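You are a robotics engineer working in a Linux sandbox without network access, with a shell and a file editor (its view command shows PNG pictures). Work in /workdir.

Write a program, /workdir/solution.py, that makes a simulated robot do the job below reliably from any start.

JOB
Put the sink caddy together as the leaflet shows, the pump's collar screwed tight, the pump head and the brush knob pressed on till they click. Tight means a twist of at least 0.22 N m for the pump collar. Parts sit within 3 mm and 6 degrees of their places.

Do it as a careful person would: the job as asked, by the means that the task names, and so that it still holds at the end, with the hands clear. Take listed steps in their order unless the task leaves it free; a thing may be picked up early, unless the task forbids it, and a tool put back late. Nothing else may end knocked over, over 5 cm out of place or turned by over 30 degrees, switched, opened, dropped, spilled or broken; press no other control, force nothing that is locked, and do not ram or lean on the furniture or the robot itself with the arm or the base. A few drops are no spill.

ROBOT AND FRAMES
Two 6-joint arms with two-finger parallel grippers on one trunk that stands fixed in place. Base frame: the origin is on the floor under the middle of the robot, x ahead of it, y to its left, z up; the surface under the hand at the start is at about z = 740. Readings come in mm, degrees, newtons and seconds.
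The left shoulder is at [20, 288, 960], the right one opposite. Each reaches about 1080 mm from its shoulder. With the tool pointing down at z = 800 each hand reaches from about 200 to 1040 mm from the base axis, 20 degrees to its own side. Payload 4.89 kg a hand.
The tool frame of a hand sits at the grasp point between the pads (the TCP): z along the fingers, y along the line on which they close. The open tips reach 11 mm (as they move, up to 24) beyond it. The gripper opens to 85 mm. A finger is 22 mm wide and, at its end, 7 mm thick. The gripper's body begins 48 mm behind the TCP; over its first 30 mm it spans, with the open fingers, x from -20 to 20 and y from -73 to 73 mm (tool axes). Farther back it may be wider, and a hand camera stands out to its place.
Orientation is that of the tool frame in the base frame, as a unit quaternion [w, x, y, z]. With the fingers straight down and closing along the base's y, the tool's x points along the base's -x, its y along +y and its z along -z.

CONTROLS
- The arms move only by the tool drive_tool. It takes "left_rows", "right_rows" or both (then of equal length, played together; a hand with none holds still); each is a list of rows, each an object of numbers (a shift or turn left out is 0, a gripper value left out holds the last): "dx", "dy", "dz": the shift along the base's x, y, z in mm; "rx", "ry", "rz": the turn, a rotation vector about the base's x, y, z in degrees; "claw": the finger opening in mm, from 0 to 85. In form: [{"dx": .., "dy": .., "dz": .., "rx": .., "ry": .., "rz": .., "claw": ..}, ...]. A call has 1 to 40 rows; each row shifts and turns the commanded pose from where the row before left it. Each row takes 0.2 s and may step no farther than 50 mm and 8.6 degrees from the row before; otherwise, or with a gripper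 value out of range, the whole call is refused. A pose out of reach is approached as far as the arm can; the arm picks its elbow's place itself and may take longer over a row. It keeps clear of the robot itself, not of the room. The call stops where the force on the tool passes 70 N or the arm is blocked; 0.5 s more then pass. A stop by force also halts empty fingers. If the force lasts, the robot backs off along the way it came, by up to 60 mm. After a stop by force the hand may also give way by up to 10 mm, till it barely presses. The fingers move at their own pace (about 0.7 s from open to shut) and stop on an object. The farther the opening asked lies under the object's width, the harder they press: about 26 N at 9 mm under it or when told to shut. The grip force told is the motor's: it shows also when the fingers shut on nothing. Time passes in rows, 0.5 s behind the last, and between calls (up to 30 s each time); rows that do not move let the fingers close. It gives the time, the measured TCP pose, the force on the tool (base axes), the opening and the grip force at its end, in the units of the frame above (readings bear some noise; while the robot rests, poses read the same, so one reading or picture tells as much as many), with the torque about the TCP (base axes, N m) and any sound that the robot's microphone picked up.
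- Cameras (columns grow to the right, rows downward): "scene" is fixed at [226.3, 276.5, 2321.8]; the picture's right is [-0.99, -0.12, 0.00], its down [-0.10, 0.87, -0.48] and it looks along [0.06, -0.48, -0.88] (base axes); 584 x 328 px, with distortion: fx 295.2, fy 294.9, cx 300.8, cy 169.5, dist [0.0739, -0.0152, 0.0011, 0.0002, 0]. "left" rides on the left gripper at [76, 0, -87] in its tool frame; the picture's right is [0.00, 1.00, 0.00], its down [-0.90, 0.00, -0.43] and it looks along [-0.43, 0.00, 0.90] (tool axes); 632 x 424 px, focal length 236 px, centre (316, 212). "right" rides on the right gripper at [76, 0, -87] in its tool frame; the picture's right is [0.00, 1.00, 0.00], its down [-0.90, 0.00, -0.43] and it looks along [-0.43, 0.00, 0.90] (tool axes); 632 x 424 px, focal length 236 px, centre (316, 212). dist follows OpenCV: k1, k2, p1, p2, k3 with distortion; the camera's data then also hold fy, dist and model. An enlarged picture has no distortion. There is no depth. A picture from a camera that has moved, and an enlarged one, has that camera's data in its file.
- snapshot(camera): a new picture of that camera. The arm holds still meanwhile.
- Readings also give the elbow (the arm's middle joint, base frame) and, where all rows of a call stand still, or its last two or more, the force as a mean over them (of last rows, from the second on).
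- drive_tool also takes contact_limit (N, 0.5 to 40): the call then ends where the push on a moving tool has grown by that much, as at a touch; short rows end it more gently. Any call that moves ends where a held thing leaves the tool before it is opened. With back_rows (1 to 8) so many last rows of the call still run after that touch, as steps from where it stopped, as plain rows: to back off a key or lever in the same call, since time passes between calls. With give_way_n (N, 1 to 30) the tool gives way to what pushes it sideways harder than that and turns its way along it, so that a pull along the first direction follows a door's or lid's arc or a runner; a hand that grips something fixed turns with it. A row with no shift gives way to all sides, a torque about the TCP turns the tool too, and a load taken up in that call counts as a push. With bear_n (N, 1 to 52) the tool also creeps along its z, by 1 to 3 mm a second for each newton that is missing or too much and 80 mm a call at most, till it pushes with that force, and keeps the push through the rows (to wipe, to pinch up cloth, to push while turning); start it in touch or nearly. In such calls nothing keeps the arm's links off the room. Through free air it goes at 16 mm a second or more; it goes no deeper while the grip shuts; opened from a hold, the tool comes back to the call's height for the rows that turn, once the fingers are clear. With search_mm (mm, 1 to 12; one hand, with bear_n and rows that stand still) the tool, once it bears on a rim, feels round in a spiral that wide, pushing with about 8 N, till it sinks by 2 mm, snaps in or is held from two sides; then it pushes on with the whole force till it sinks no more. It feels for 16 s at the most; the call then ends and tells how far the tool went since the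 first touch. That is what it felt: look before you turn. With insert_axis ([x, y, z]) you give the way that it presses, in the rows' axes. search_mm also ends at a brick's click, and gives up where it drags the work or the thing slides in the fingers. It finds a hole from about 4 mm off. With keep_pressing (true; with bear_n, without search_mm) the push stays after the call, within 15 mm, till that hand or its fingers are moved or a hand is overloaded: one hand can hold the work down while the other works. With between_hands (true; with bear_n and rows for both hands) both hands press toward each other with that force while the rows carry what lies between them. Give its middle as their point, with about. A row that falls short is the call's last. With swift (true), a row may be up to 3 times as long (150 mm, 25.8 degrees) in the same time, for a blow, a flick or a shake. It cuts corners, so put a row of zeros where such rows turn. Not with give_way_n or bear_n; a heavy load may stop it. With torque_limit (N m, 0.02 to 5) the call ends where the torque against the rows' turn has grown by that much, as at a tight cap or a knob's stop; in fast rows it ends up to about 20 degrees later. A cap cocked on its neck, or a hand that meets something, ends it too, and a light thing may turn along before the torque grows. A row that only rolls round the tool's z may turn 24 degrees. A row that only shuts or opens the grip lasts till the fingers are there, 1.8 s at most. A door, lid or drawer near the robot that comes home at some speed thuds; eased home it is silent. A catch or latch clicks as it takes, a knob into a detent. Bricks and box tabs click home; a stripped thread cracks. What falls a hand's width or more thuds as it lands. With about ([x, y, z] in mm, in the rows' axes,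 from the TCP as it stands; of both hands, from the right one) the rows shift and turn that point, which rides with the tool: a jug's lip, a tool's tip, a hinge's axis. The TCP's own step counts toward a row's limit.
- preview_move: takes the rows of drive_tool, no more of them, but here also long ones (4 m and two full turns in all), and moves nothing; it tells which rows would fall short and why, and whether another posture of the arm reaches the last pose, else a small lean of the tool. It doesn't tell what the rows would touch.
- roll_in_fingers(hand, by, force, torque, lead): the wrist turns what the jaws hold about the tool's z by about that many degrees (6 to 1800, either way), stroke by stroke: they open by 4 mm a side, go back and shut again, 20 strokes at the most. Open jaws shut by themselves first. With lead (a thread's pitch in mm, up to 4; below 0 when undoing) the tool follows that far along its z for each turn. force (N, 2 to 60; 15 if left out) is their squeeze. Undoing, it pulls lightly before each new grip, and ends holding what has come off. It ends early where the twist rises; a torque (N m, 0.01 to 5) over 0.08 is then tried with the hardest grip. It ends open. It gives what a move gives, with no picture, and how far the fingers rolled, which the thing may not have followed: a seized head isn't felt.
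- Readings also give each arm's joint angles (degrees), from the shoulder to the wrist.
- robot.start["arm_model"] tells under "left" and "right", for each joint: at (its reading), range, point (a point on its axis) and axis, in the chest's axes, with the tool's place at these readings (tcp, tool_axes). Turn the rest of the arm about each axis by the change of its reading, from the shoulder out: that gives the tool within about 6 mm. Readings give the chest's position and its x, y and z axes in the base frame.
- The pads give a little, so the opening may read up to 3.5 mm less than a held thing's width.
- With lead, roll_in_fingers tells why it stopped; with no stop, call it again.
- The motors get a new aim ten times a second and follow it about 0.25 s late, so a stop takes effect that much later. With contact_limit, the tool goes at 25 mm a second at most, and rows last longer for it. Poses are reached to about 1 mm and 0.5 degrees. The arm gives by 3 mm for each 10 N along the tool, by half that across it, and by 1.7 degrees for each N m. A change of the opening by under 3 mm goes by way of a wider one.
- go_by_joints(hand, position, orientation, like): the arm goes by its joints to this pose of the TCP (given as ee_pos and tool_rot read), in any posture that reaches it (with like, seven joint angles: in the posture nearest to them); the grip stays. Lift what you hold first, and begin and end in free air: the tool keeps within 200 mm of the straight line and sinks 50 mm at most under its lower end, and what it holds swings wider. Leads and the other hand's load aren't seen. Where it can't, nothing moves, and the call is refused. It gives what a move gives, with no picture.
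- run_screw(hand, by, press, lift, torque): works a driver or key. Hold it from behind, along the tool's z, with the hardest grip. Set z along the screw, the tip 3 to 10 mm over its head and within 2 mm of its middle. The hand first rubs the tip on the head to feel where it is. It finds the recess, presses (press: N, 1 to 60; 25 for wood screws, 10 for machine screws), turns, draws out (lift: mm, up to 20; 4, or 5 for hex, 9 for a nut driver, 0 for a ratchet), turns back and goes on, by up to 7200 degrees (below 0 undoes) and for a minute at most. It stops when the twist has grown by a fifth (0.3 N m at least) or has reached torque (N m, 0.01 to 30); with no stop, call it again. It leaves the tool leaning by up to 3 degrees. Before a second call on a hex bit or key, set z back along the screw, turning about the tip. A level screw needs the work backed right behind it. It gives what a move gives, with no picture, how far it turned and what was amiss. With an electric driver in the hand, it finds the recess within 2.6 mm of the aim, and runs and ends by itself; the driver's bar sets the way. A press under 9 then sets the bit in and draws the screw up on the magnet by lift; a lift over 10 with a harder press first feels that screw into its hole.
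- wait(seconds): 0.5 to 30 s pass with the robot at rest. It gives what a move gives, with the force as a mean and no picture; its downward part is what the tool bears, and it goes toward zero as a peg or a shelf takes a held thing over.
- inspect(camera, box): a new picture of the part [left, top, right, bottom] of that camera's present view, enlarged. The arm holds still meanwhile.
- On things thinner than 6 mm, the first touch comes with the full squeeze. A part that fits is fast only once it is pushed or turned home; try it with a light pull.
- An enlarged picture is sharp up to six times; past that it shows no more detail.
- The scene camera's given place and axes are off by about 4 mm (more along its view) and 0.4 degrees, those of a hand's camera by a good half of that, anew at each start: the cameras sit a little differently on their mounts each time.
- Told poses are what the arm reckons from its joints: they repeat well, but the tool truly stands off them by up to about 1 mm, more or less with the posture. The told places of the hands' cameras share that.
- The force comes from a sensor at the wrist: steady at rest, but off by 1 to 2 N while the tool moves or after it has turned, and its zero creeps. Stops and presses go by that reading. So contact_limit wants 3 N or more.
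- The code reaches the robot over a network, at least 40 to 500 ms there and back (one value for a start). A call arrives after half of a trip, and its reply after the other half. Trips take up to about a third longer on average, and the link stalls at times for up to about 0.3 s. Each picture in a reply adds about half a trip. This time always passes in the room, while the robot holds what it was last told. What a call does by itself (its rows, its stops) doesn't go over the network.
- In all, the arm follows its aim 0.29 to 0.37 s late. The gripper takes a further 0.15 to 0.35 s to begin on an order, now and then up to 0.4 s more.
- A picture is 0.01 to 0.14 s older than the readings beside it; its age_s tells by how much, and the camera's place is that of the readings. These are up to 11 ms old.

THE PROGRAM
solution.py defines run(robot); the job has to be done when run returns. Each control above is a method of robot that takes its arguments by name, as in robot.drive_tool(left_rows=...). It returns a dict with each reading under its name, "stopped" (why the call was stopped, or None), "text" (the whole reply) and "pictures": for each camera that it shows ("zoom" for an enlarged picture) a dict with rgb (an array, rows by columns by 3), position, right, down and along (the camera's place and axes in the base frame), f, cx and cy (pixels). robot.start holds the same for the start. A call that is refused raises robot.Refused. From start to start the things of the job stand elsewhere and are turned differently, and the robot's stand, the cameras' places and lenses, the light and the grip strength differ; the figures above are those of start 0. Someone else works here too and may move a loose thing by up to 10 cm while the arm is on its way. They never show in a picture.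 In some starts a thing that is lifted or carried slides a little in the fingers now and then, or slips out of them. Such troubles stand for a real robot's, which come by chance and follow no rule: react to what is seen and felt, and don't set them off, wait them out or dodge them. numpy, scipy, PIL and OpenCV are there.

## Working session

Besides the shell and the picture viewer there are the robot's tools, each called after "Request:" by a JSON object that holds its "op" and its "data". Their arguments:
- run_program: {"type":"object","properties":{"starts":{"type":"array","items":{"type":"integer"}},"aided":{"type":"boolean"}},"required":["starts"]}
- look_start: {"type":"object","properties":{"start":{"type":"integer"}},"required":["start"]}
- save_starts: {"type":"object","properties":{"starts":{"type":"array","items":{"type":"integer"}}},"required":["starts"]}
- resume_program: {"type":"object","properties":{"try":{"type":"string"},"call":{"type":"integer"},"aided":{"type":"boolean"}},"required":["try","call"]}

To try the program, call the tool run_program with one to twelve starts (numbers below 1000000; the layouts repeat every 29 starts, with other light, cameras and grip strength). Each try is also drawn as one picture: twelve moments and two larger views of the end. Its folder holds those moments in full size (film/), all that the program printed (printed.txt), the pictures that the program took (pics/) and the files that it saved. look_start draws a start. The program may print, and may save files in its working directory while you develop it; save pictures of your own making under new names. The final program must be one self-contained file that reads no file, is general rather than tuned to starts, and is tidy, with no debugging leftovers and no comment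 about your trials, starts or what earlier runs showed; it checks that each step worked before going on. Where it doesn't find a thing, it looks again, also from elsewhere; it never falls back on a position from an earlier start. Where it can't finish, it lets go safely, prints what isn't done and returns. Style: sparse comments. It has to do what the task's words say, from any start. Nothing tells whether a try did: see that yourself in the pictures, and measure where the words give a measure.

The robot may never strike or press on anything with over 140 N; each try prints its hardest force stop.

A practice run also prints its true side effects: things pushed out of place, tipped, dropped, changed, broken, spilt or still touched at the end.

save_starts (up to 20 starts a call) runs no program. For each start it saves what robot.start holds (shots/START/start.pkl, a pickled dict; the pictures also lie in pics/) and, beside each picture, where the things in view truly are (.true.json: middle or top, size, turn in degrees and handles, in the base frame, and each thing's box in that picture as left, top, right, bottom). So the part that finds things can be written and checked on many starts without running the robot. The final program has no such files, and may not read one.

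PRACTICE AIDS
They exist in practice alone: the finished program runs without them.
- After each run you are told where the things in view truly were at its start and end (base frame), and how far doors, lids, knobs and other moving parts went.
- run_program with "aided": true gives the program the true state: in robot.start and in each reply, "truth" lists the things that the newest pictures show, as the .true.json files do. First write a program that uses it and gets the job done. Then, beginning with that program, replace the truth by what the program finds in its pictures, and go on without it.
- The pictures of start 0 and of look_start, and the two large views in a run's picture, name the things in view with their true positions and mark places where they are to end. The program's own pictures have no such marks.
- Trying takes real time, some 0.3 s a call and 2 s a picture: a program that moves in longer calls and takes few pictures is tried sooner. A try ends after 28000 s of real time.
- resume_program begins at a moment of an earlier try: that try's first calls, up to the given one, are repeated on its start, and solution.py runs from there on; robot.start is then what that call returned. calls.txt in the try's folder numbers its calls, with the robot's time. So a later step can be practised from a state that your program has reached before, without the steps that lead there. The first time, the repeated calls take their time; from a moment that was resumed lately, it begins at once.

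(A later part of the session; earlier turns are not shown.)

View /workdir/o.png

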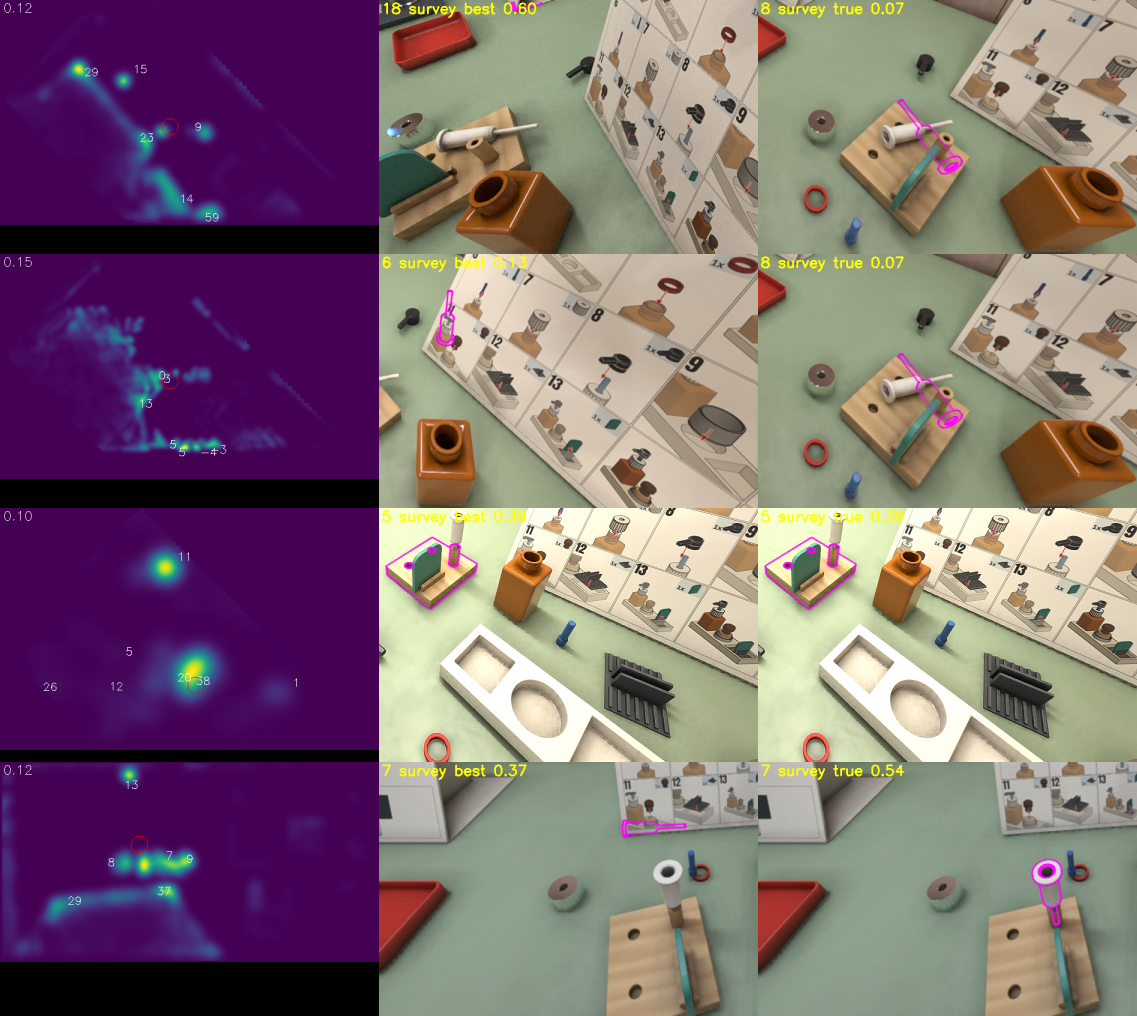

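```bash
cd /workdir && wc -l src/*.py && cat src/j_job.py
```

```text
  217 src/a_geom.py
   72 src/b_parts.py
   51 src/c_hand.py
  176 src/d_view.py
  139 src/e_fit.py
  143 src/f_arm.py
  105 src/g_scene.py
   79 src/g_scene2.py
  211 src/h_plan.py
  477 src/j_job.py
 1670 total


# ---------------------------------------------------------------- the job

# Places and leans of the right hand from which the table is surveyed; the left hand's are their mirror images.
SURVEY = ((490, -130, 15), (650, -110, 16), (800, -110, 25), (800, -350, 25), (650, -350, 16), (500, -360, 15))
SURVEY_SHIFTS = ((0, 0, 0), (-60, 50, -30), (-15, -60, 25))
SURVEY_BOXES = {-1: (20, 25, 350, 246), 1: (282, 25, 612, 246)}
FINDING_ORDER = 'caddy rack fin bottle brush knob grid head seal piston cup barrel collar spring'.split()
IN_RACK = {'fin': Pose((25, -30, 22)), 'barrel': Pose((25, 30, 22))}
HOPS = [r * turn(Z, a + b) @ X for r, count in ((1.1, 3), (2.2, 5)) for a in np.arange(count) * 180 / count
        for b in (0, 180)]
PITCH, THREAD, TWIST = 3, 9, 0.31
TRIES = 9


def credible(name, quality):
    return quality > (0.27 if name == 'spring' else 0.36)


class Job:
    def __init__(self, robot):
        self.robot = robot
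        self.arms = [Arm(robot, 'left'), Arm(robot, 'right')]
        self.scene = Scene()
        self.poses = self.scene.poses
        self.done, self.fastened, self.mirages = [], set(), []
        self.shifts, self.tries = cycle(SURVEY_SHIFTS), Counter()
        self.origin = self.fresh = None

    # ------------------------------------------------------------ moving

    def use(self, arm):
        if arm is not self.arm:
            self.park(self.arm)
            self.arm, self.fresh = arm, None

    def use_nearer(self, name):
        self.use(self.arms[int(self.poses[name].p[1] < 0)])

    def park(self, arm):
        self.travel(Pose(np.array([390, -440, 1060]) * arm.mirror, turn(Y, -15) @ DOWN), arm)

    def travel(self, goal, arm=None):
        arm = arm or self.arm
        route = plan_route(self.scene, arm, goal)
        if route is None:
            raise Trouble(f'no clear way for the {arm.side} hand')
        arm.follow(route, 20 if arm.holding else 45)

    def rise(self, room):
        """Lifts the hand until it, and what it holds, has that much room."""
        arm = self.arm
        tools = arm.pose + np.arange(0, 160, 4)[:, None] * Z
        gap = np.where(arm.posture(tools)[0] > -6, clearance(self.scene, arm, tools), -np.inf)
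        arm.move(tools[np.minimum(gap, room).argmax()], 7)

    def withdraw(self):
        arm = self.arm
        arm.let_go(arm.opening + RELEASE)
        tools = stack([arm.pose.back(d) for d in range(0, STAND_OFF + 1, 10)])
        gap = clearance(self.scene, arm, tools)
        arm.move(tools[np.cumprod(gap > min(gap[0], 0) - 3).sum() - 1], 8)
        self.rise(20)
        arm.set_fingers(OPEN)

    # ------------------------------------------------------------ looking

    def survey(self):
        views, shift = [], next(self.shifts)
        for arm in sorted(self.arms, key=lambda arm: arm is not self.arm):
            self.use(arm)
            own = []
            for x, y, lean in SURVEY:
                places = np.linspace((x, y, 1045), (x - 100, y, 1085), 5) + shift
                tools = Pose(places * arm.mirror, turn(Y, -lean) @ DOWN)
                tools = tools[(clearance(self.scene, arm, tools) > 15) & (arm.posture(tools)[0] > 0)]
                boxes = [box for side, box in SURVEY_BOXES.items()
                         if cell_of(places[0] * arm.mirror + (120, 110 * side, 0), self.scene.inland) > -60]
                if boxes and len(tools):
                    self.travel(tools[0])
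                    if arm.calibration < 0.88:
                        arm.calibrate()
                    own += [arm.view(arm.picture(box)) for box in boxes]
            tints_seen = [view.table_tint for view in own if view.table_tint is not None]
            arm.table_tint = np.median(tints_seen, 0) if tints_seen else None
            for view in own:
                view.camera = view.tool @ arm.mount
            views += own
        return views

    def find(self, name, views, expected):
        """The likeliest pose of a thing in the survey's pictures; places that were disproved count for less."""
        def rated(fits):
            return [(quality - 0.3 * sum(n == name and length(p - pose.p) < 12 for n, p in self.mirages), pose)
                    for quality, pose in fits]

        likely = [self.poses['rack'] @ IN_RACK[name]] if name in IN_RACK and 'rack' in self.poses else []
        found = [(0.4, guess) for guess in likely]
        if self.tries[name] > 1 and STEPS[name].parent in self.poses and name != 'spring':
            likely.append(self.seat(name))
        found += [track(name, guess, best_views(views, name, guess, self.poses), self.poses) for guess in likely]
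        found, rounds = rated(found), sightings(self.scene, name, views, expected)
        while best_of(found)[0] < 0.55 and (fits := next(rounds, None)) is not None:
            found += rated(fits)
        quality, pose = best_of(found)
        return pose if quality > 0.35 else None

    def in_place(self, name, views, others):
        pose = others[name]
        seen_from = best_views(views, name, pose, others)
        quality, now = refine(name, pose, level_frame(name, pose), seen_from, others, (2, 2, 1, 0, 0, 1))
        return quality > 0.5 and length(now.p - pose.p) < 3

    def take_stock(self):
        """Looks over the whole table and finds every thing that is not where it was last seen."""
        views = self.survey()
        before = dict(self.poses)
        for name in before:
            if name not in self.done and not self.in_place(name, views, before):
                del self.poses[name]
        if 'caddy' not in self.poses:
            for name in self.done:
                del self.poses[name]
        for name in FINDING_ORDER:
            if name in ('caddy', 'brush'):
                self.scene.map(views)
            pose = None if name in self.poses else self.find(name, views, before.get(name))
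            if name == 'caddy' and name not in self.poses and name in before:
                move = Pose() if pose is None else pose @ before[name].inv()
                self.poses.update({seated: move @ before[seated] for seated in (name, *self.done)})
            if pose is not None:
                self.poses[name] = pose
        self.scene.map(views)

    def look(self, name, earlier, slant=30):
        for tool in viewpoints(self.scene, self.arm, name, earlier, slant):
            route = plan_route(self.scene, self.arm, tool)
            if route is not None:
                self.arm.follow(route)
                return self.arm.view_of(self.poses[name].apply(SHAPES[name].skin), 16)
        raise Trouble(f'cannot get a view of the {name}')

    def forget(self, name):
        self.mirages.append((name, self.poses.pop(name).p))
        if name in self.done:
            self.done.remove(name)

    def measure(self, name):
        """Takes close pictures of a thing from several sides and fits its pose to them."""
        views = [self.look(name, [])]
        for _ in range(2):
            views.append(self.look(name, views))
            quality, pose = track(name, self.poses[name], views[-2:], self.poses)
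            if credible(name, quality * self.scene.apart(name, pose, views[-2:])):
                self.poses[name], self.fresh = pose, name
                return views[-2:]
        if name != 'caddy' or not self.done:
            self.forget(name)
        raise Trouble(f'the {name} is not where it was')

    def look_at_held(self, around=np.zeros((0, 3))):
        arm, name = self.arm, self.arm.holding
        view = arm.view_of(np.r_[(arm.pose @ arm.in_hand).apply(SHAPES[name].skin), around], 10)
        quality, pose = track_held(name, view.tool @ arm.in_hand, view, self.poses)
        if quality > 0.2:
            arm.in_hand = view.tool.inv() @ pose
        view.held = {name: view.tool @ arm.in_hand}
        return view

    def shift_seen(self, name, view):
        """How far one picture shows a thing off its known place; None if it is not about there."""
        pose = self.poses[name]
        if not sights([view], name, pose, self.poses, 300):
            return np.zeros(3)
        quality, now = refine(name, pose, level_frame(name, pose), [view], self.poses, (3, 3, 0.2, 0, 0, 0))
        return now.p - pose.p if credible(name, quality + 0.08) and length(now.p - pose.p) < 3 else None

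    # ------------------------------------------------------------ carrying

    def take(self, name, start, grasp):
        arm, tool = self.arm, start.tool[grasp]
        arm.set_fingers(start.opening[grasp])
        self.travel(tool.back(STAND_OFF))
        if self.shift_seen(name, arm.view_of(self.poses[name].apply(SHAPES[name].skin), 16)) is None:
            raise Trouble(f'the {name} has moved')
        if arm.feel(tool, 6, 3) and length(arm.pose.p - tool.p) > 2.5:
            raise Trouble(f'the hand met something on its way to the {name}')
        if length(arm.pose.p - tool.p) > 0.8:
            arm.move(tool)
        in_hand = arm.pose.inv() @ start.part[grasp]
        arm.grip(name, start.width[grasp])
        arm.in_hand = in_hand + ((tool.inv() @ start.part[grasp]).p - in_hand.p) * Y
        self.origin = start.part[grasp]

    def lower(self, target, entry, slack, beyond):
        """Lowers the held part to within slack of the target, feeling for the way in where it is stopped."""
        arm = self.arm
        height, lowest, hops = entry + 4, np.inf, []
        centre = shift = np.zeros(3)
        for count in range(26):
            tool = target @ arm.in_hand.inv() + shift
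            arm.move_exactly(tool + height * Z)
            touched = arm.feel(tool + -beyond * Z, 4)
            left = arm.pose.p[2] - tool.p[2]
            if not touched or left < slack:
                return
            arm.move(arm.pose + 2.5 * Z)
            if count % 5 == 0:
                self.look_at_held()
            height = (arm.pose @ arm.in_hand).p[2] - target.p[2]
            if left < lowest - 2:
                lowest, centre, hops = left, shift, [np.zeros(3), *HOPS]
            if not hops:
                break
            shift = centre + turn(Z, target.yaw) @ hops.pop(0)
        raise Trouble(f'the {arm.holding} does not go in')

    def set_down(self, target, entry=0):
        self.travel(target @ self.arm.in_hand.inv() + (entry + HOVER) * Z)
        self.look_at_held()
        self.lower(target, entry, 4, 1.5)
        self.leave()

    def leave(self):
        arm = self.arm
        if arm.holding:
            self.poses[arm.holding] = arm.pose @ arm.in_hand
        self.withdraw()

    # ------------------------------------------------------------ fitting

    def seat(self, name):
        step, fast = STEPS[name], name in self.fastened
        parent = self.seat('brush') if name == 'knob' and fast else self.poses[step.parent]
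        yaw = self.poses['grid' if name == 'fin' else 'caddy'].yaw
        return Pose(parent.apply(step.seat) - (name == 'collar' and fast) * THREAD * Z, turn(Z, yaw))

    def insert(self, name, target, drop):
        arm, step = self.arm, STEPS[name]
        self.travel(target @ arm.in_hand.inv() + (step.entry + HOVER) * Z)
        mouth = self.poses[step.parent].apply(SHAPES[step.parent].skin)
        distance = length(mouth - self.seat(name).p - step.entry * Z)
        view = self.look_at_held(mouth[distance < distance.min() + (65 if step.parent == 'caddy' else 40)])
        shift = self.shift_seen(step.parent, view)
        if shift is None and self.shift_seen('caddy', view) is None:
            raise Trouble('the caddy has moved')
        if shift is not None:
            target += shift / 2
        if self.scene.gap(*arm.balls(target @ arm.in_hand.inv() + drop * Z, arm.opening)).min() < -4:
            raise Trouble(f'the {name} has slid too far in the fingers')
        arm.sounds.clear()
        if step.snaps:
            self.lower(target, step.entry, step.entry - 3.5, 0)
            self.press(target)
        else:
            self.lower(target + drop * Z, step.entry - drop, 2.5, 0 if drop else 1.5)
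        self.poses[name] = arm.pose @ arm.in_hand + -drop * Z
        if name == 'collar':
            self.screw()
        self.withdraw()

    def press(self, target):
        arm = self.arm
        home = arm.pose + (target.p - (arm.pose @ arm.in_hand).p) * Z
        for force in (0, 12, 18, 25):
            if force:
                arm.feel(home + -0.4 * force * Z, force, 0.8)
                arm.move(arm.pose + 0.5 * Z)
            if any('snap' in sound or 'click' in sound for sound in arm.sounds):
                self.fastened.add(arm.holding)
                return
        raise Trouble(f'the {arm.holding} does not click')

    def screw(self):
        """Turns the held collar down its thread, stroke by stroke, until the twist is high enough."""
        arm, centre, first = self.arm, self.poses['collar'].p, self.arm.pose
        width = arm.width
        thread = np.clip(centre[2] - self.seat('collar').p[2] + THREAD, 1, THREAD)

        def at(degrees, sunk):
            return first.turned(turn(-Z, degrees), centre) + -min(sunk, thread) * Z

        def limit(way):
            tools = stack([at(way * degrees, thread) for degrees in range(10, 130, 10)])
            gap = self.scene.gap(*arm.balls(tools, width + RELEASE), ['collar']).min(1)
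            return way * 10 * np.cumprod((arm.posture(tools)[0] > 3) & (gap > 0)).sum()

        low, high = limit(-1), limit(1)
        free_run = (thread - 2) * 360 / PITCH
        now = turned = 0.0
        for _ in range(120):
            sunk = min(turned * PITCH / 360, thread - 1)
            if now > high - 12:
                arm.let_go(width + RELEASE)
                arm.follow([at(a, sunk) for a in np.linspace(now, low, int((now - low) / 8) + 2)[1:]])
                now = low
            if not arm.holding:
                arm.move_exactly(at(now, sunk))
                arm.grip('collar', width)
            swift = turned < free_run - 10
            way = min(high - now, free_run - turned if swift else 45)
            steps = np.linspace(0, way, int(way / (8 if swift else 1.3)) + 2)[1:]
            stopped = arm.follow([at(now + a, sunk + a * PITCH / 360) for a in steps],
                                 torque_limit=0.4 if swift else 0.13)
            if stopped:
                way = wrap(-rotvec(arm.pose.R @ at(now + way / 2, 0).R.T)[2]) + way / 2
            now, turned = now + way, turned + way
            self.poses['collar'] = Pose(centre - min(turned * PITCH / 360, thread) * Z)
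            if stopped and self.tighten(centre, width):
                self.fastened.add('collar')
                return
            if turned > free_run + 1000:
                break
        arm.let_go(width + RELEASE)
        raise Trouble('the collar does not get tight')

    def tighten(self, centre, width):
        """Nudges the collar on; the twist is the wrist's torque less what it reads with the fingers open."""
        arm = self.arm
        arm.let_go(width + RELEASE)
        arm.drive([{}] * 3)
        idle = arm.moment[2]
        arm.grip('collar', width)
        for _ in range(16):
            arm.follow([arm.pose.turned(turn(-Z, 0.8), centre)])
            if arm.moment[2] - idle > TWIST:
                break
        loaded = arm.moment[2]
        arm.let_go(width + RELEASE)
        arm.drive([{}] * 3)
        return loaded - arm.moment[2] > TWIST - 0.04

    def sits(self, name, leeway=1):
        """Whether a part, as last seen, is in its place."""
        step, pose, seat, middle = STEPS[name], self.poses[name], self.seat(name), SHAPES[name].height / 2 * Z
        off, lean = (pose.apply(middle) - seat.apply(middle)) / leeway, angle(pose.axis, Z)
        return (length(off[:2]) < (1.1 if name == 'piston' else 2.2) and abs(off[2]) < 2.5
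                and (min(lean, 180 - lean) if step.reversible else lean) < 4.5 * leeway
                and (not step.period or abs(wrap(pose.yaw - seat.yaw, step.period)) < 4.5 * leeway))

    def check(self, name):
        """Whether a part sits in its place, as seen from close by."""
        parent = STEPS[name].parent
        if name == 'spring':
            self.poses[name] = self.seat(name)
            self.look('barrel', [], 0)
            self.measure('barrel')
            return True
        views = self.measure(name)
        pose = self.poses[parent]
        quality, pose = refine(parent, pose, Pose(pose.p), views, self.poses, (2, 2, 0.6, 0, 0, 0))
        if quality > 0.5:
            self.poses[parent] = pose
        return self.sits(name)

    def carry(self, name, place):
        """One carry toward a place, which is asked for anew as things are measured; tells whether it got there."""
        step, fitting = STEPS[name], place == self.seat
        arms = self.arms
        for measured in (False, True):
            target = place(name)
            cost, *plan = plan_transfer(self.scene, self.arms, name, target, arms)
            if not np.isfinite(cost):
                self.use_nearer(name)
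                self.measure(name)
                raise Trouble(f'no way to grasp the {name}')
            start, goal, grasp = plan
            if not measured:
                self.use(start.arm)
                arms = [start.arm]
                if fitting and self.fresh != step.parent and goal.pose is target:
                    self.measure(step.parent)
                self.measure(name)
        self.take(name, start, grasp)
        if name in self.fastened:
            self.arm.feel(goal.tool[grasp] + (self.arm.pose.p - goal.tool[grasp].p) * Z, 6)
            self.leave()
        elif name == 'collar' and length(self.poses[name].p - target.p + 6 * Z) < 7:
            self.screw()
            self.withdraw()
        else:
            del self.poses[name]
            self.rise(16)
            self.look_at_held()
            if fitting and goal.pose is target:
                self.insert(name, goal.part[grasp], goal.drop[grasp])
            else:
                self.set_down(goal.part[grasp])
        return goal.pose is target

    def in_the_way(self, name):
        """A loose part that lies on the named one, in its place, or so near that the fingers cannot get at it."""
        def graspable(part, *ignore):
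            return any(np.isfinite(Reach(self.scene, arm, part, self.poses[part], ignore=ignore).cost).any()
                       for arm in self.arms)

        loose = [other for other in STEPS if other != name and other in self.poses and other not in self.done]
        ends = stack([self.poses[name], self.seat(name)])
        P = (ends[:, None] + np.arange(4, 70, 5)[:, None] * Z).apply(SHAPES[name].skin)
        for other in loose:
            if SHAPES[other].distance(self.poses[other].local(P)).min() < -1.5:
                return other
        if not graspable(name):
            return next((other for other in loose if graspable(name, other) and graspable(other)), None)

    def aside(self, name):
        return resting(name, turn(Y, STEPS[name].rests[0]), free_spots(self.scene, self.arms, name)[0])

    def advance(self, name):
        """Brings a part one move nearer to its place; tells whether it is seen to sit there."""
        if 'caddy' not in self.poses:
            raise Trouble('the caddy is not in sight')
        if name not in self.poses:
            self.poses[name] = self.seat(name)
            self.use_nearer(name)
            self.measure(name)
        if self.sits(name, 2) and (name in self.fastened or not (STEPS[name].snaps or name == 'collar')):
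            self.use_nearer(name)
            if self.check(name):
                return True
        other = self.in_the_way(name)
        if other:
            self.carry(other, self.aside)
        return not other and self.carry(name, self.seat) and self.check(name)

    def recover(self):
        """Puts back what the hand holds and gets the hand clear."""
        arm = self.arm
        self.fresh = None
        if arm.holding and arm.opening < arm.width - 4:
            self.poses.pop(arm.holding, None)
            arm.holding = None
        if arm.holding and arm.holding not in self.poses:
            with suppress(Trouble):
                self.rise(16)
                self.set_down(self.origin, 40 * (arm.holding in IN_RACK))
        self.leave()

    def work(self, in_doubt):
        """Fits the missing parts in their order; tells whether all are in."""
        while len(self.done) < len(STEPS):
            name = next(name for name in STEPS if name not in self.done)
            self.tries[name] += 1
            if self.tries[name] > TRIES:
                return False
            try:
                if in_doubt:
                    self.take_stock()
                in_doubt = False
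                if self.advance(name):
                    self.done.append(name)
            except (Trouble, self.robot.Refused) as trouble:
                print(f'{name}: {trouble}')
                in_doubt = True
                with suppress(Trouble):
                    self.recover()
        return True

    def assemble(self):
        self.scene.map([arm.view(self.robot.start['pictures'][arm.side]) for arm in self.arms])
        self.park(self.arms[1])
        if self.work(True):
            self.done = [name for name in self.done if not STEPS[name].snaps]
            self.work(False)
        self.park(self.arm)


def run(robot):
    job = Job(robot)
    try:
        job.assemble()
    except (Trouble, robot.Refused) as trouble:
        print(trouble)
    missing = [name for name in STEPS if name not in job.done]
    print(f'not done: {", ".join(missing)}' if missing else 'done')
```

```bash
cd /workdir && cat src/h_plan.py src/f_arm.py
```

```text
# ---------------------------------------------------------------- planning

# Places on a pad that may take a part: offset from its middle, distance from its tip, cost.
PAD_SPOTS = ((0, 12, 0), (0, 7, 0.2), (0, 3.6, 1), (7, 3.4, 1.6), (-7, 3.4, 1.6))
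SPARE_OPENINGS = ((22, 0), (13, 0.15), (7, 0.8))
RELEASE, HOVER, STAND_OFF, ALOFT = 8, 15, 60, TABLE + 145


def opened(grasp, width, spare):
    balls = hand_balls(round(min(width + spare, OPEN)))
    return grasp.apply(balls[:, :3]), balls


@lru_cache(None)
def grasps_of(name):
    """Tool poses in the part's frame, their widths and their costs."""
    shape, found = SHAPES[name], []
    for (level, width, across), pitch, (x, bite, cost) in product(STEPS[name].holds, range(-165, 181, 15), PAD_SPOTS):
        R = turn(Z, across - 90) @ turn(Y, pitch) @ DOWN
        grasp = Pose(level * Z - R @ (x, 0, tip_reach(width) - bite), R)
        P, balls = opened(grasp, width, 0)
        shut = shape.distance(P) - balls[:, 3] - balls[:, 4] + 1.6
        P, balls = opened(stack([grasp.back(d) for d in (0, 12, 24)]), width, RELEASE)
        if min(shut.min(), (shape.distance(P) - balls[:, 3] - balls[:, 4]).min()) > 0:
            found.append((grasp, width, cost + 0.3 * STEPS[name].holds.index((level, width, across)) ** 0.5))
    grasps, widths, costs = zip(*found)
    return stack(grasps), np.array(widths), np.array(costs)


def levelled(pose):
    """The pose of a round part, spun about its axis so that its y axis is level."""
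    return Pose(pose.p, turn(Z, heading(pose.axis)) @ turn(Y, angle(pose.axis, Z)))


def alike(name, pose):
    """All poses in which the part looks as it does in this one."""
    step = STEPS[name]
    turns = [Pose(R=turn(Z, a)) for a in range(0, 360, step.period or 15)]
    if step.reversible:
        turns += [flipped(name) @ spin for spin in turns]
    return (pose if step.period else levelled(pose)) @ stack(turns)


def crowding(gap, comfort):
    return np.where(gap < 0, np.inf, np.maximum(1 - gap / comfort, 0) ** 2)


class Reach:
    """For each grasp of a part in one pose: what it costs an arm, and with which tool pose and opening."""

    def __init__(self, scene, arm, name, pose, seat=False, ignore=()):
        step = STEPS[name]
        grasps, widths, costs = grasps_of(name)
        self.arm, self.pose = arm, pose
        parts = alike(name, pose)
        tools = parts[None] @ grasps[:, None]
        rise = step.entry + HOVER if seat else 50
        lifts = np.array([0, 6, 12, 20, 30, 38, 46, 70, rise] if seat else [0, 15])
        lifts = lifts[lifts <= rise]
        left, roll, _ = arm.posture(tools)
        left = np.min([left, arm.posture(tools + rise * Z)[0], arm.posture(tools.back(STAND_OFF))[0]], 0)
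        tilt, askew = angle(tools.axis, -Z), abs(tools.R[..., 2, 1])
        cost = (tilt / 35) ** 2 + (roll / 200) ** 2 + 4 * askew + crowding(left, 25) + costs[:, None] / 2
        cost[(tilt > 67) | (askew > 0.55)] = np.inf
        spare, drop = np.zeros(cost.shape), np.zeros(cost.shape)

        def gap(poses, opening):
            return scene.gap(*arm.balls(poses, min(opening, OPEN)), (name, *ignore))

        for width in set(widths):
            at = np.isfinite(cost) & (widths == width)[:, None]
            if at.any():
                tool, first = tools[at], np.flatnonzero(lifts <= (step.drop if seat else 0))
                shut = np.array([gap(tool + lift * Z, width).min(1) for lift in lifts])
                shut = np.minimum.accumulate(shut[::-1])[::-1][first]
                prices = 1.5 * crowding(shut, 4) + lifts[first, None] / 25
                drop[at], cost[at] = lifts[prices.argmin(0)], cost[at] + prices.min(0)
                at &= np.isfinite(cost)
            if at.any():
                tool = tools[at] + drop[at][:, None] * Z
                way = stack([tool.back(d) for d in (0, 15, 35, STAND_OFF)])
                choices = np.array([(RELEASE, 0)] if seat else SPARE_OPENINGS)
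                gaps = np.array([gap(way, width + extra).min(0) for extra in choices[:, 0]])
                prices = crowding(gaps.min(2), 4) + crowding(gaps[..., PAD_BALLS:].min(2), 12) + choices[:, 1:]
                spare[at], cost[at] = choices[prices.argmin(0), 0], cost[at] + prices.min(0)
        best = np.arange(len(cost)), cost.argmin(1)
        self.cost, self.tool, self.part = cost[best], tools[best], parts[best[1]]
        self.opening, self.drop, self.width = np.minimum(widths + spare[best], OPEN), drop[best], widths


def cheapest(starts, goals):
    """The best pair of reaches of one arm with a common grasp: cost, start, goal and grasp."""
    pairs = [((a.cost + b.cost).min(), a, b, (a.cost + b.cost).argmin())
             for a in starts for b in goals if a.arm is b.arm]
    return min(pairs, key=lambda pair: pair[0], default=(np.inf,))


def free_spots(scene, arms, name):
    room = scene.open_ground(name) - SHAPES[name].radius
    far = [length((GROUND * arm.mirror - ARM_BASE)[..., :2]) for arm in arms]
    spots = []
    for distance in (np.maximum(*far), *far):
        value = np.minimum(room, 70) - np.maximum(distance - 800, 0) / 3 - length(GROUND - scene.poses[name].p) / 40
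        spots.append(GROUND.reshape(-1, 3)[np.where(room > 10, value, -np.inf).argmax()])
        room = np.where(length(GROUND - spots[-1]) < 60, 0, room)
    return spots


def plan_transfer(scene, arms, name, seat, pickers):
    """The next carry that brings a part to its seat: straight there, or first to a free spot on the table."""
    step = STEPS[name]
    starts = [Reach(scene, arm, name, scene.poses[name]) for arm in pickers]
    goals = [Reach(scene, arm, name, seat, True) for arm in arms]
    direct = cheapest(starts, goals)
    if direct[0] < 8 or not any(np.isfinite(start.cost).any() for start in starts):
        return direct
    spots, stops, best = free_spots(scene, arms, name), [], direct
    for tilt in step.rests[:2]:
        yaws = range(0, 360 if tilt else step.period or 1, 45)
        for spot, yaw in product(spots, yaws):
            pose = resting(name, turn(Z, yaw) @ turn(Y, tilt), spot)
            stops.append(([Reach(scene, arm, name, pose) for arm in arms], 4 if tilt else 1))
        onward = [cheapest(stop, goals)[0] + price for stop, price in stops]
        onward = [min([cost] + [cheapest(stop, later)[0] + price + rest for (later, _), rest in zip(stops, onward)])
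                  for (stop, price), cost in zip(stops, onward)]
        for (stop, _), rest in zip(stops, onward):
            cost, *carry = cheapest(starts, stop)
            if cost + rest < best[0]:
                best = cost + rest, *carry
        if np.isfinite(best[0]):
            break
    return best


def clearance(scene, arm, tools):
    gap = scene.gap(*arm.balls(tools, arm.opening)).min(-1)
    if arm.holding:
        gap = np.minimum(gap, scene.gap((tools @ arm.in_hand).apply(thinned(SHAPES[arm.holding].skin, 90)), 0).min(-1))
    return gap


def plan_route(scene, arm, goal):
    """Poses that lead the tool to the goal, rising over what is in the way."""
    line = arm.between(arm.pose, goal, 14)
    lifts = np.arange(-216, 330, 12)
    zero = np.flatnonzero(lifts == 0)[0]
    tools = line[:, None] + lifts[:, None] * Z
    left = arm.posture(tools)[0]
    comfort = 14 if arm.holding else 28
    straight = clearance(scene, arm, line)
    if left[:, zero].min() > -6 and straight.min() >= min(comfort, straight[0], straight[-1]) - 0.5:
        if length((goal.p - arm.pose.p)[:2]) < 70 or (not arm.holding and line.p[:, 2].min() > ALOFT - 10):
            return line[1:]
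    z = tools.p[..., 2]
    usable = (left > -6) & (z > TABLE) & (z < TABLE + 380)
    gap = np.full(z.shape, -100.0)
    gap[usable] = clearance(scene, arm, tools[usable])
    cost = 4 * np.maximum(1 - gap / comfort, 0) ** 2
    cost += (z - TABLE) / 300 if arm.holding else np.maximum(ALOFT - z, 0) / 60
    least = np.full((len(line), 1), 3.0)
    least[:2], least[-2:] = min(3, straight[0] - 1), min(3, straight[-1] - 1)
    least[0] = min(3, straight[0] - 1)
    cost = np.where(gap < least, 1e6, cost + 0.15)

    total, came = np.where(lifts == 0, 0, np.inf), []
    for column in cost:
        climb = np.cumsum(column)
        ways = total[:, None] + abs(climb - column / 2 - (climb - column / 2)[:, None]) + (column + column[:, None]) / 2
        came.append(ways.argmin(0))
        total = ways.min(0)
    if total[zero] >= 1e6:
        return None
    route, level = [], zero
    for k in reversed(range(len(line))):
        route.append(tools[k, level])
        if came[k][level] != level:
            level = came[k][level]
            route.append(tools[k, level])
    return route[-2::-1]


def viewpoints(scene, arm, name, earlier, slant):
    """Tool poses from which the hand's camera sees a part, from another side than in the earlier views."""
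    P = scene.poses[name].apply(thinned(SHAPES[name].skin, 40))
    middle = (P.min(0) + P.max(0)) / 2
    outward = heading(middle - ARM_BASE * arm.mirror)
    leans = (0, 0), (20, 0), (38, 0), (25, 60), (25, -60)
    turns = [arm.pose.R] + [turn(Z, outward + side) @ turn(Y, -lean) @ turn(Z, roll - side) @ DOWN
                            for (lean, side), roll in product(leans, (0, -55, 55, -110, 110, 160))]
    offsets = lattice((0, 42, 84), (0, -58, 58), 1.1 * SHAPES[name].radius + np.array([37, 62, 97, 132, 182, 252]))
    tools = stack([Pose(middle - R @ offset, R) for R in turns for offset in offsets])
    tools = tools[(arm.posture(tools)[0] > 2) & (tools.p[:, 2] < TABLE + 360)]
    cost = 2 * crowding(clearance(scene, arm, tools) - 8, 20)
    tools, cost = tools[np.isfinite(cost)], cost[np.isfinite(cost)]

    P = thinned(P[scene.gap_to_parts(P, 0, [name]) >= min(1, scene.gap_to_parts(P, 0, [name]).max())], 14)
    eyes, local = tools.apply(CAMERA.p), tools.local(P).reshape(-1, 3)
    q = CAMERA.local(local)
    hidden = hand_hides(local, arm.opening) | (abs(q[:, :2]) * FOCAL > 0.46 * PICTURE * q[:, 2:]).any(1)
    rays = P[:, None] + unit(eyes[:, None] - P)[:, :, None] * np.geomspace(5, 150, 14)[:, None]
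    hidden = hidden.reshape(-1, len(P)) | (scene.gap_to_parts(rays, 0, [name]) < 0).any(2)

    sight = eyes - middle
    turning = np.degrees(np.arccos(np.clip((np.einsum('nij,ij->n', tools.R, arm.pose.R) - 1) / 2, -1, 1)))
    cost += 6 * hidden.mean(1) + length(sight) / 120 + ((angle(sight, Z) - slant) / (5 + slant / 2)) ** 2
    cost += length(tools.p - arm.pose.p) / 400 + turning / 90 + np.maximum(ALOFT - tools.p[:, 2], 0) / 25
    for view in earlier:
        cost += np.maximum(32 - angle(sight, view.camera.p - middle), 0) / 6
    return tools[np.argsort(cost)[:6]]


# ---------------------------------------------------------------- an arm

ARM_BASE, REACH = np.array([60, -420, 960.0]), 806
WRIST_RADII = np.array([64, 50, 64, 50, 64, 50, 50, 50.0])


class Arm:
    def __init__(self, robot, side):
        self.robot, self.side = robot, side
        self.mirror = np.array([1, 1 if side == 'right' else -1, 1])
        self.mount, self.calibration, self.table_tint = CAMERA, 0, None
        self.holding, self.in_hand, self.width = None, None, 0
        self.sounds = []
        self.read(robot.start)

    def read(self, reply):
        w, x, y, z = reply[f'{self.side}_tool_rot']
        self.pose = Pose(reply[f'{self.side}_ee_pos'], Rotation.from_quat([x, y, z, w]).as_matrix())
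        self.opening = min(reply[f'{self.side}_grip_width'], OPEN)
        self.force = np.array(reply[f'{self.side}_ft_force'])
        self.moment = np.array(reply[f'{self.side}_moment'])

    def posture(self, tool):
        """For tool poses: the reach left in the arm, the wrist's roll, and points along wrist and forearm."""
        z, x = tool.axis * self.mirror, tool.R[..., 0] * self.mirror
        third = tool.p * self.mirror - 242 * z - ARM_BASE
        out = length(third[..., :2])
        pan = np.arctan2(third[..., 1], third[..., 0]) - np.arcsin(133.3 / np.maximum(out, 134))
        across = np.stack([-np.sin(pan), np.cos(pan), 0 * pan], -1)
        link = unit(np.cross(z, across))
        second = third - 99.7 * link
        first = second - 133.3 * across
        roll = np.degrees(np.arctan2((np.cross(link, -x) * z).sum(-1), -(x * link).sum(-1))) * self.mirror[1]
        span, toward = length(first), unit(first)
        bend = np.arccos(np.clip((span ** 2 + 392 ** 2 - 425 ** 2) / (2 * 392 * span), -1, 1))[..., None]
        forearm = np.cross(toward, across) * np.sin(bend) - toward * np.cos(bend)
        points = [third, (third + second) / 2, second, (second + first) / 2]
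        points = np.stack(points + [first + d * forearm for d in (0, 70, 140, 210)], -2)
        allowed = (out > 250) & (abs(roll) < 168) & (third[..., 0] > 150)
        return np.where(allowed, REACH - span, -100), roll, (points + ARM_BASE) * self.mirror

    def balls(self, tool, opening):
        hand = hand_balls(round(opening))
        centres = np.concatenate([tool.apply(hand[:, :3]), self.posture(tool)[2]], -2)
        return centres, np.r_[hand[:, 3] + hand[:, 4], WRIST_RADII]

    def between(self, a, b, step):
        """Poses on the straight way from a to b, on which the wrist rolls within its range."""
        twist = heading(((align(a.axis, b.axis) @ a.R).T @ b.R)[:, 0])
        roll = self.posture(b)[1] - self.posture(a)[1]
        twist = roll + wrap(twist - roll)
        count = int(max(length(b.p - a.p) / step, np.hypot(twist, 1.3 * angle(a.axis, b.axis)) / 8)) + 1
        return stack([Pose(a.p + s * (b.p - a.p),
                           align(a.axis, a.axis + s * (b.axis - a.axis)) @ a.R @ turn(Z, s * twist))
                      for s in np.linspace(0, 1, count + 1)])

    def drive(self, rows, **options):
        """Plays the rows; tells whether a limit among the options ended them."""
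        for k in range(0, len(rows), 40):
            reply = self.robot.drive_tool(**{f'{self.side}_rows': rows[k:k + 40]}, **options)
            self.read(reply)
            self.sounds.append(str(reply.get('heard')))
            stopped = reply['stopped'] or ''
            if self.holding and (self.opening < self.width - 4 or 'left the tool' in stopped):
                raise Trouble(f'the {self.holding} slipped')
            if stopped and 'asked' not in stopped:
                raise Trouble(stopped)
            if stopped:
                return True
        return False

    def follow(self, poses, step=45, **options):
        rows, last = [], self.pose
        for pose in poses:
            move = np.r_[pose.p - last.p, rotvec(pose.R @ last.R.T)]
            count = int(max(length(move[:3]) / step, length(move[3:]) / 8.5)) + 1
            rows += [dict(zip(('dx', 'dy', 'dz', 'rx', 'ry', 'rz'), (move / count).tolist()))] * count
            last = pose
        touched = self.drive(rows + [{}, {}], **options)
        if not touched and length(self.pose.p - last.p) > 12:
            raise Trouble(f'the {self.side} arm fell short')
        return touched

    def move(self, pose, step=45, **options):
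        return self.follow(self.between(self.pose, pose, step)[1:], step, **options)

    def move_exactly(self, pose, step=15):
        for _ in range(2):
            self.move(pose, step)
            if length((self.pose.p - pose.p) * [1, 1, 0.4]) < 0.55:
                break

    def feel(self, pose, force, step=1.5):
        return self.move(pose, step, contact_limit=force)

    def grip(self, name, width):
        self.drive([{'claw': 0.0}])
        self.drive([{}, {}])
        if not -3.5 < self.opening - width < 2.5:
            raise Trouble(f'the fingers missed the {name}')
        self.holding, self.width = name, self.opening

    def set_fingers(self, opening):
        opening = float(min(opening, OPEN))
        if abs(opening - self.opening) > 1:
            self.drive([{'claw': opening}])

    def let_go(self, opening):
        self.holding = None
        self.set_fingers(opening)

    def picture(self, box):
        box = [float(v) for v in box]
        for _ in range(3):
            picture = self.robot.inspect(camera=self.side, box=box)['pictures']['zoom']
            if np.percentile(picture['rgb'], 80) > 55:
                break
        return picture

    def box_round(self, P, margin):
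        """The part of the picture that shows points given in the tool's frame."""
        q = self.mount.local(P)
        uv = q[:, :2] / np.maximum(q[:, 2:], 20) * FOCAL + PICTURE / 2
        share = ((np.ptp(uv, axis=0) + 2 * margin * FOCAL / np.median(q[:, 2])) / PICTURE).max()
        half = np.clip(share, 1 / 6, 0.9) * PICTURE / 2
        middle = np.clip((uv.min(0) + uv.max(0)) / 2, half, PICTURE - half)
        return np.r_[middle - half, middle + half]

    def view(self, picture):
        axes = np.array([picture[key] for key in ('right', 'down', 'along')]).T
        tool = Pose(self.pose.p, Rotation.from_matrix(axes @ CAMERA.R.T).as_matrix())
        return View(picture, tool, self.mount, self.opening, self.table_tint)

    def view_of(self, P, margin):
        return self.view(self.picture(self.box_round(self.pose.local(P), margin)))

    def calibrate(self):
        pictures = [self.picture(self.box_round([(0, y, 0)], 28)) for y in (46, -46)]
        mount, support = calibrate(pictures, self.opening)
        if support > self.calibration:
            self.mount, self.calibration = mount, support
```

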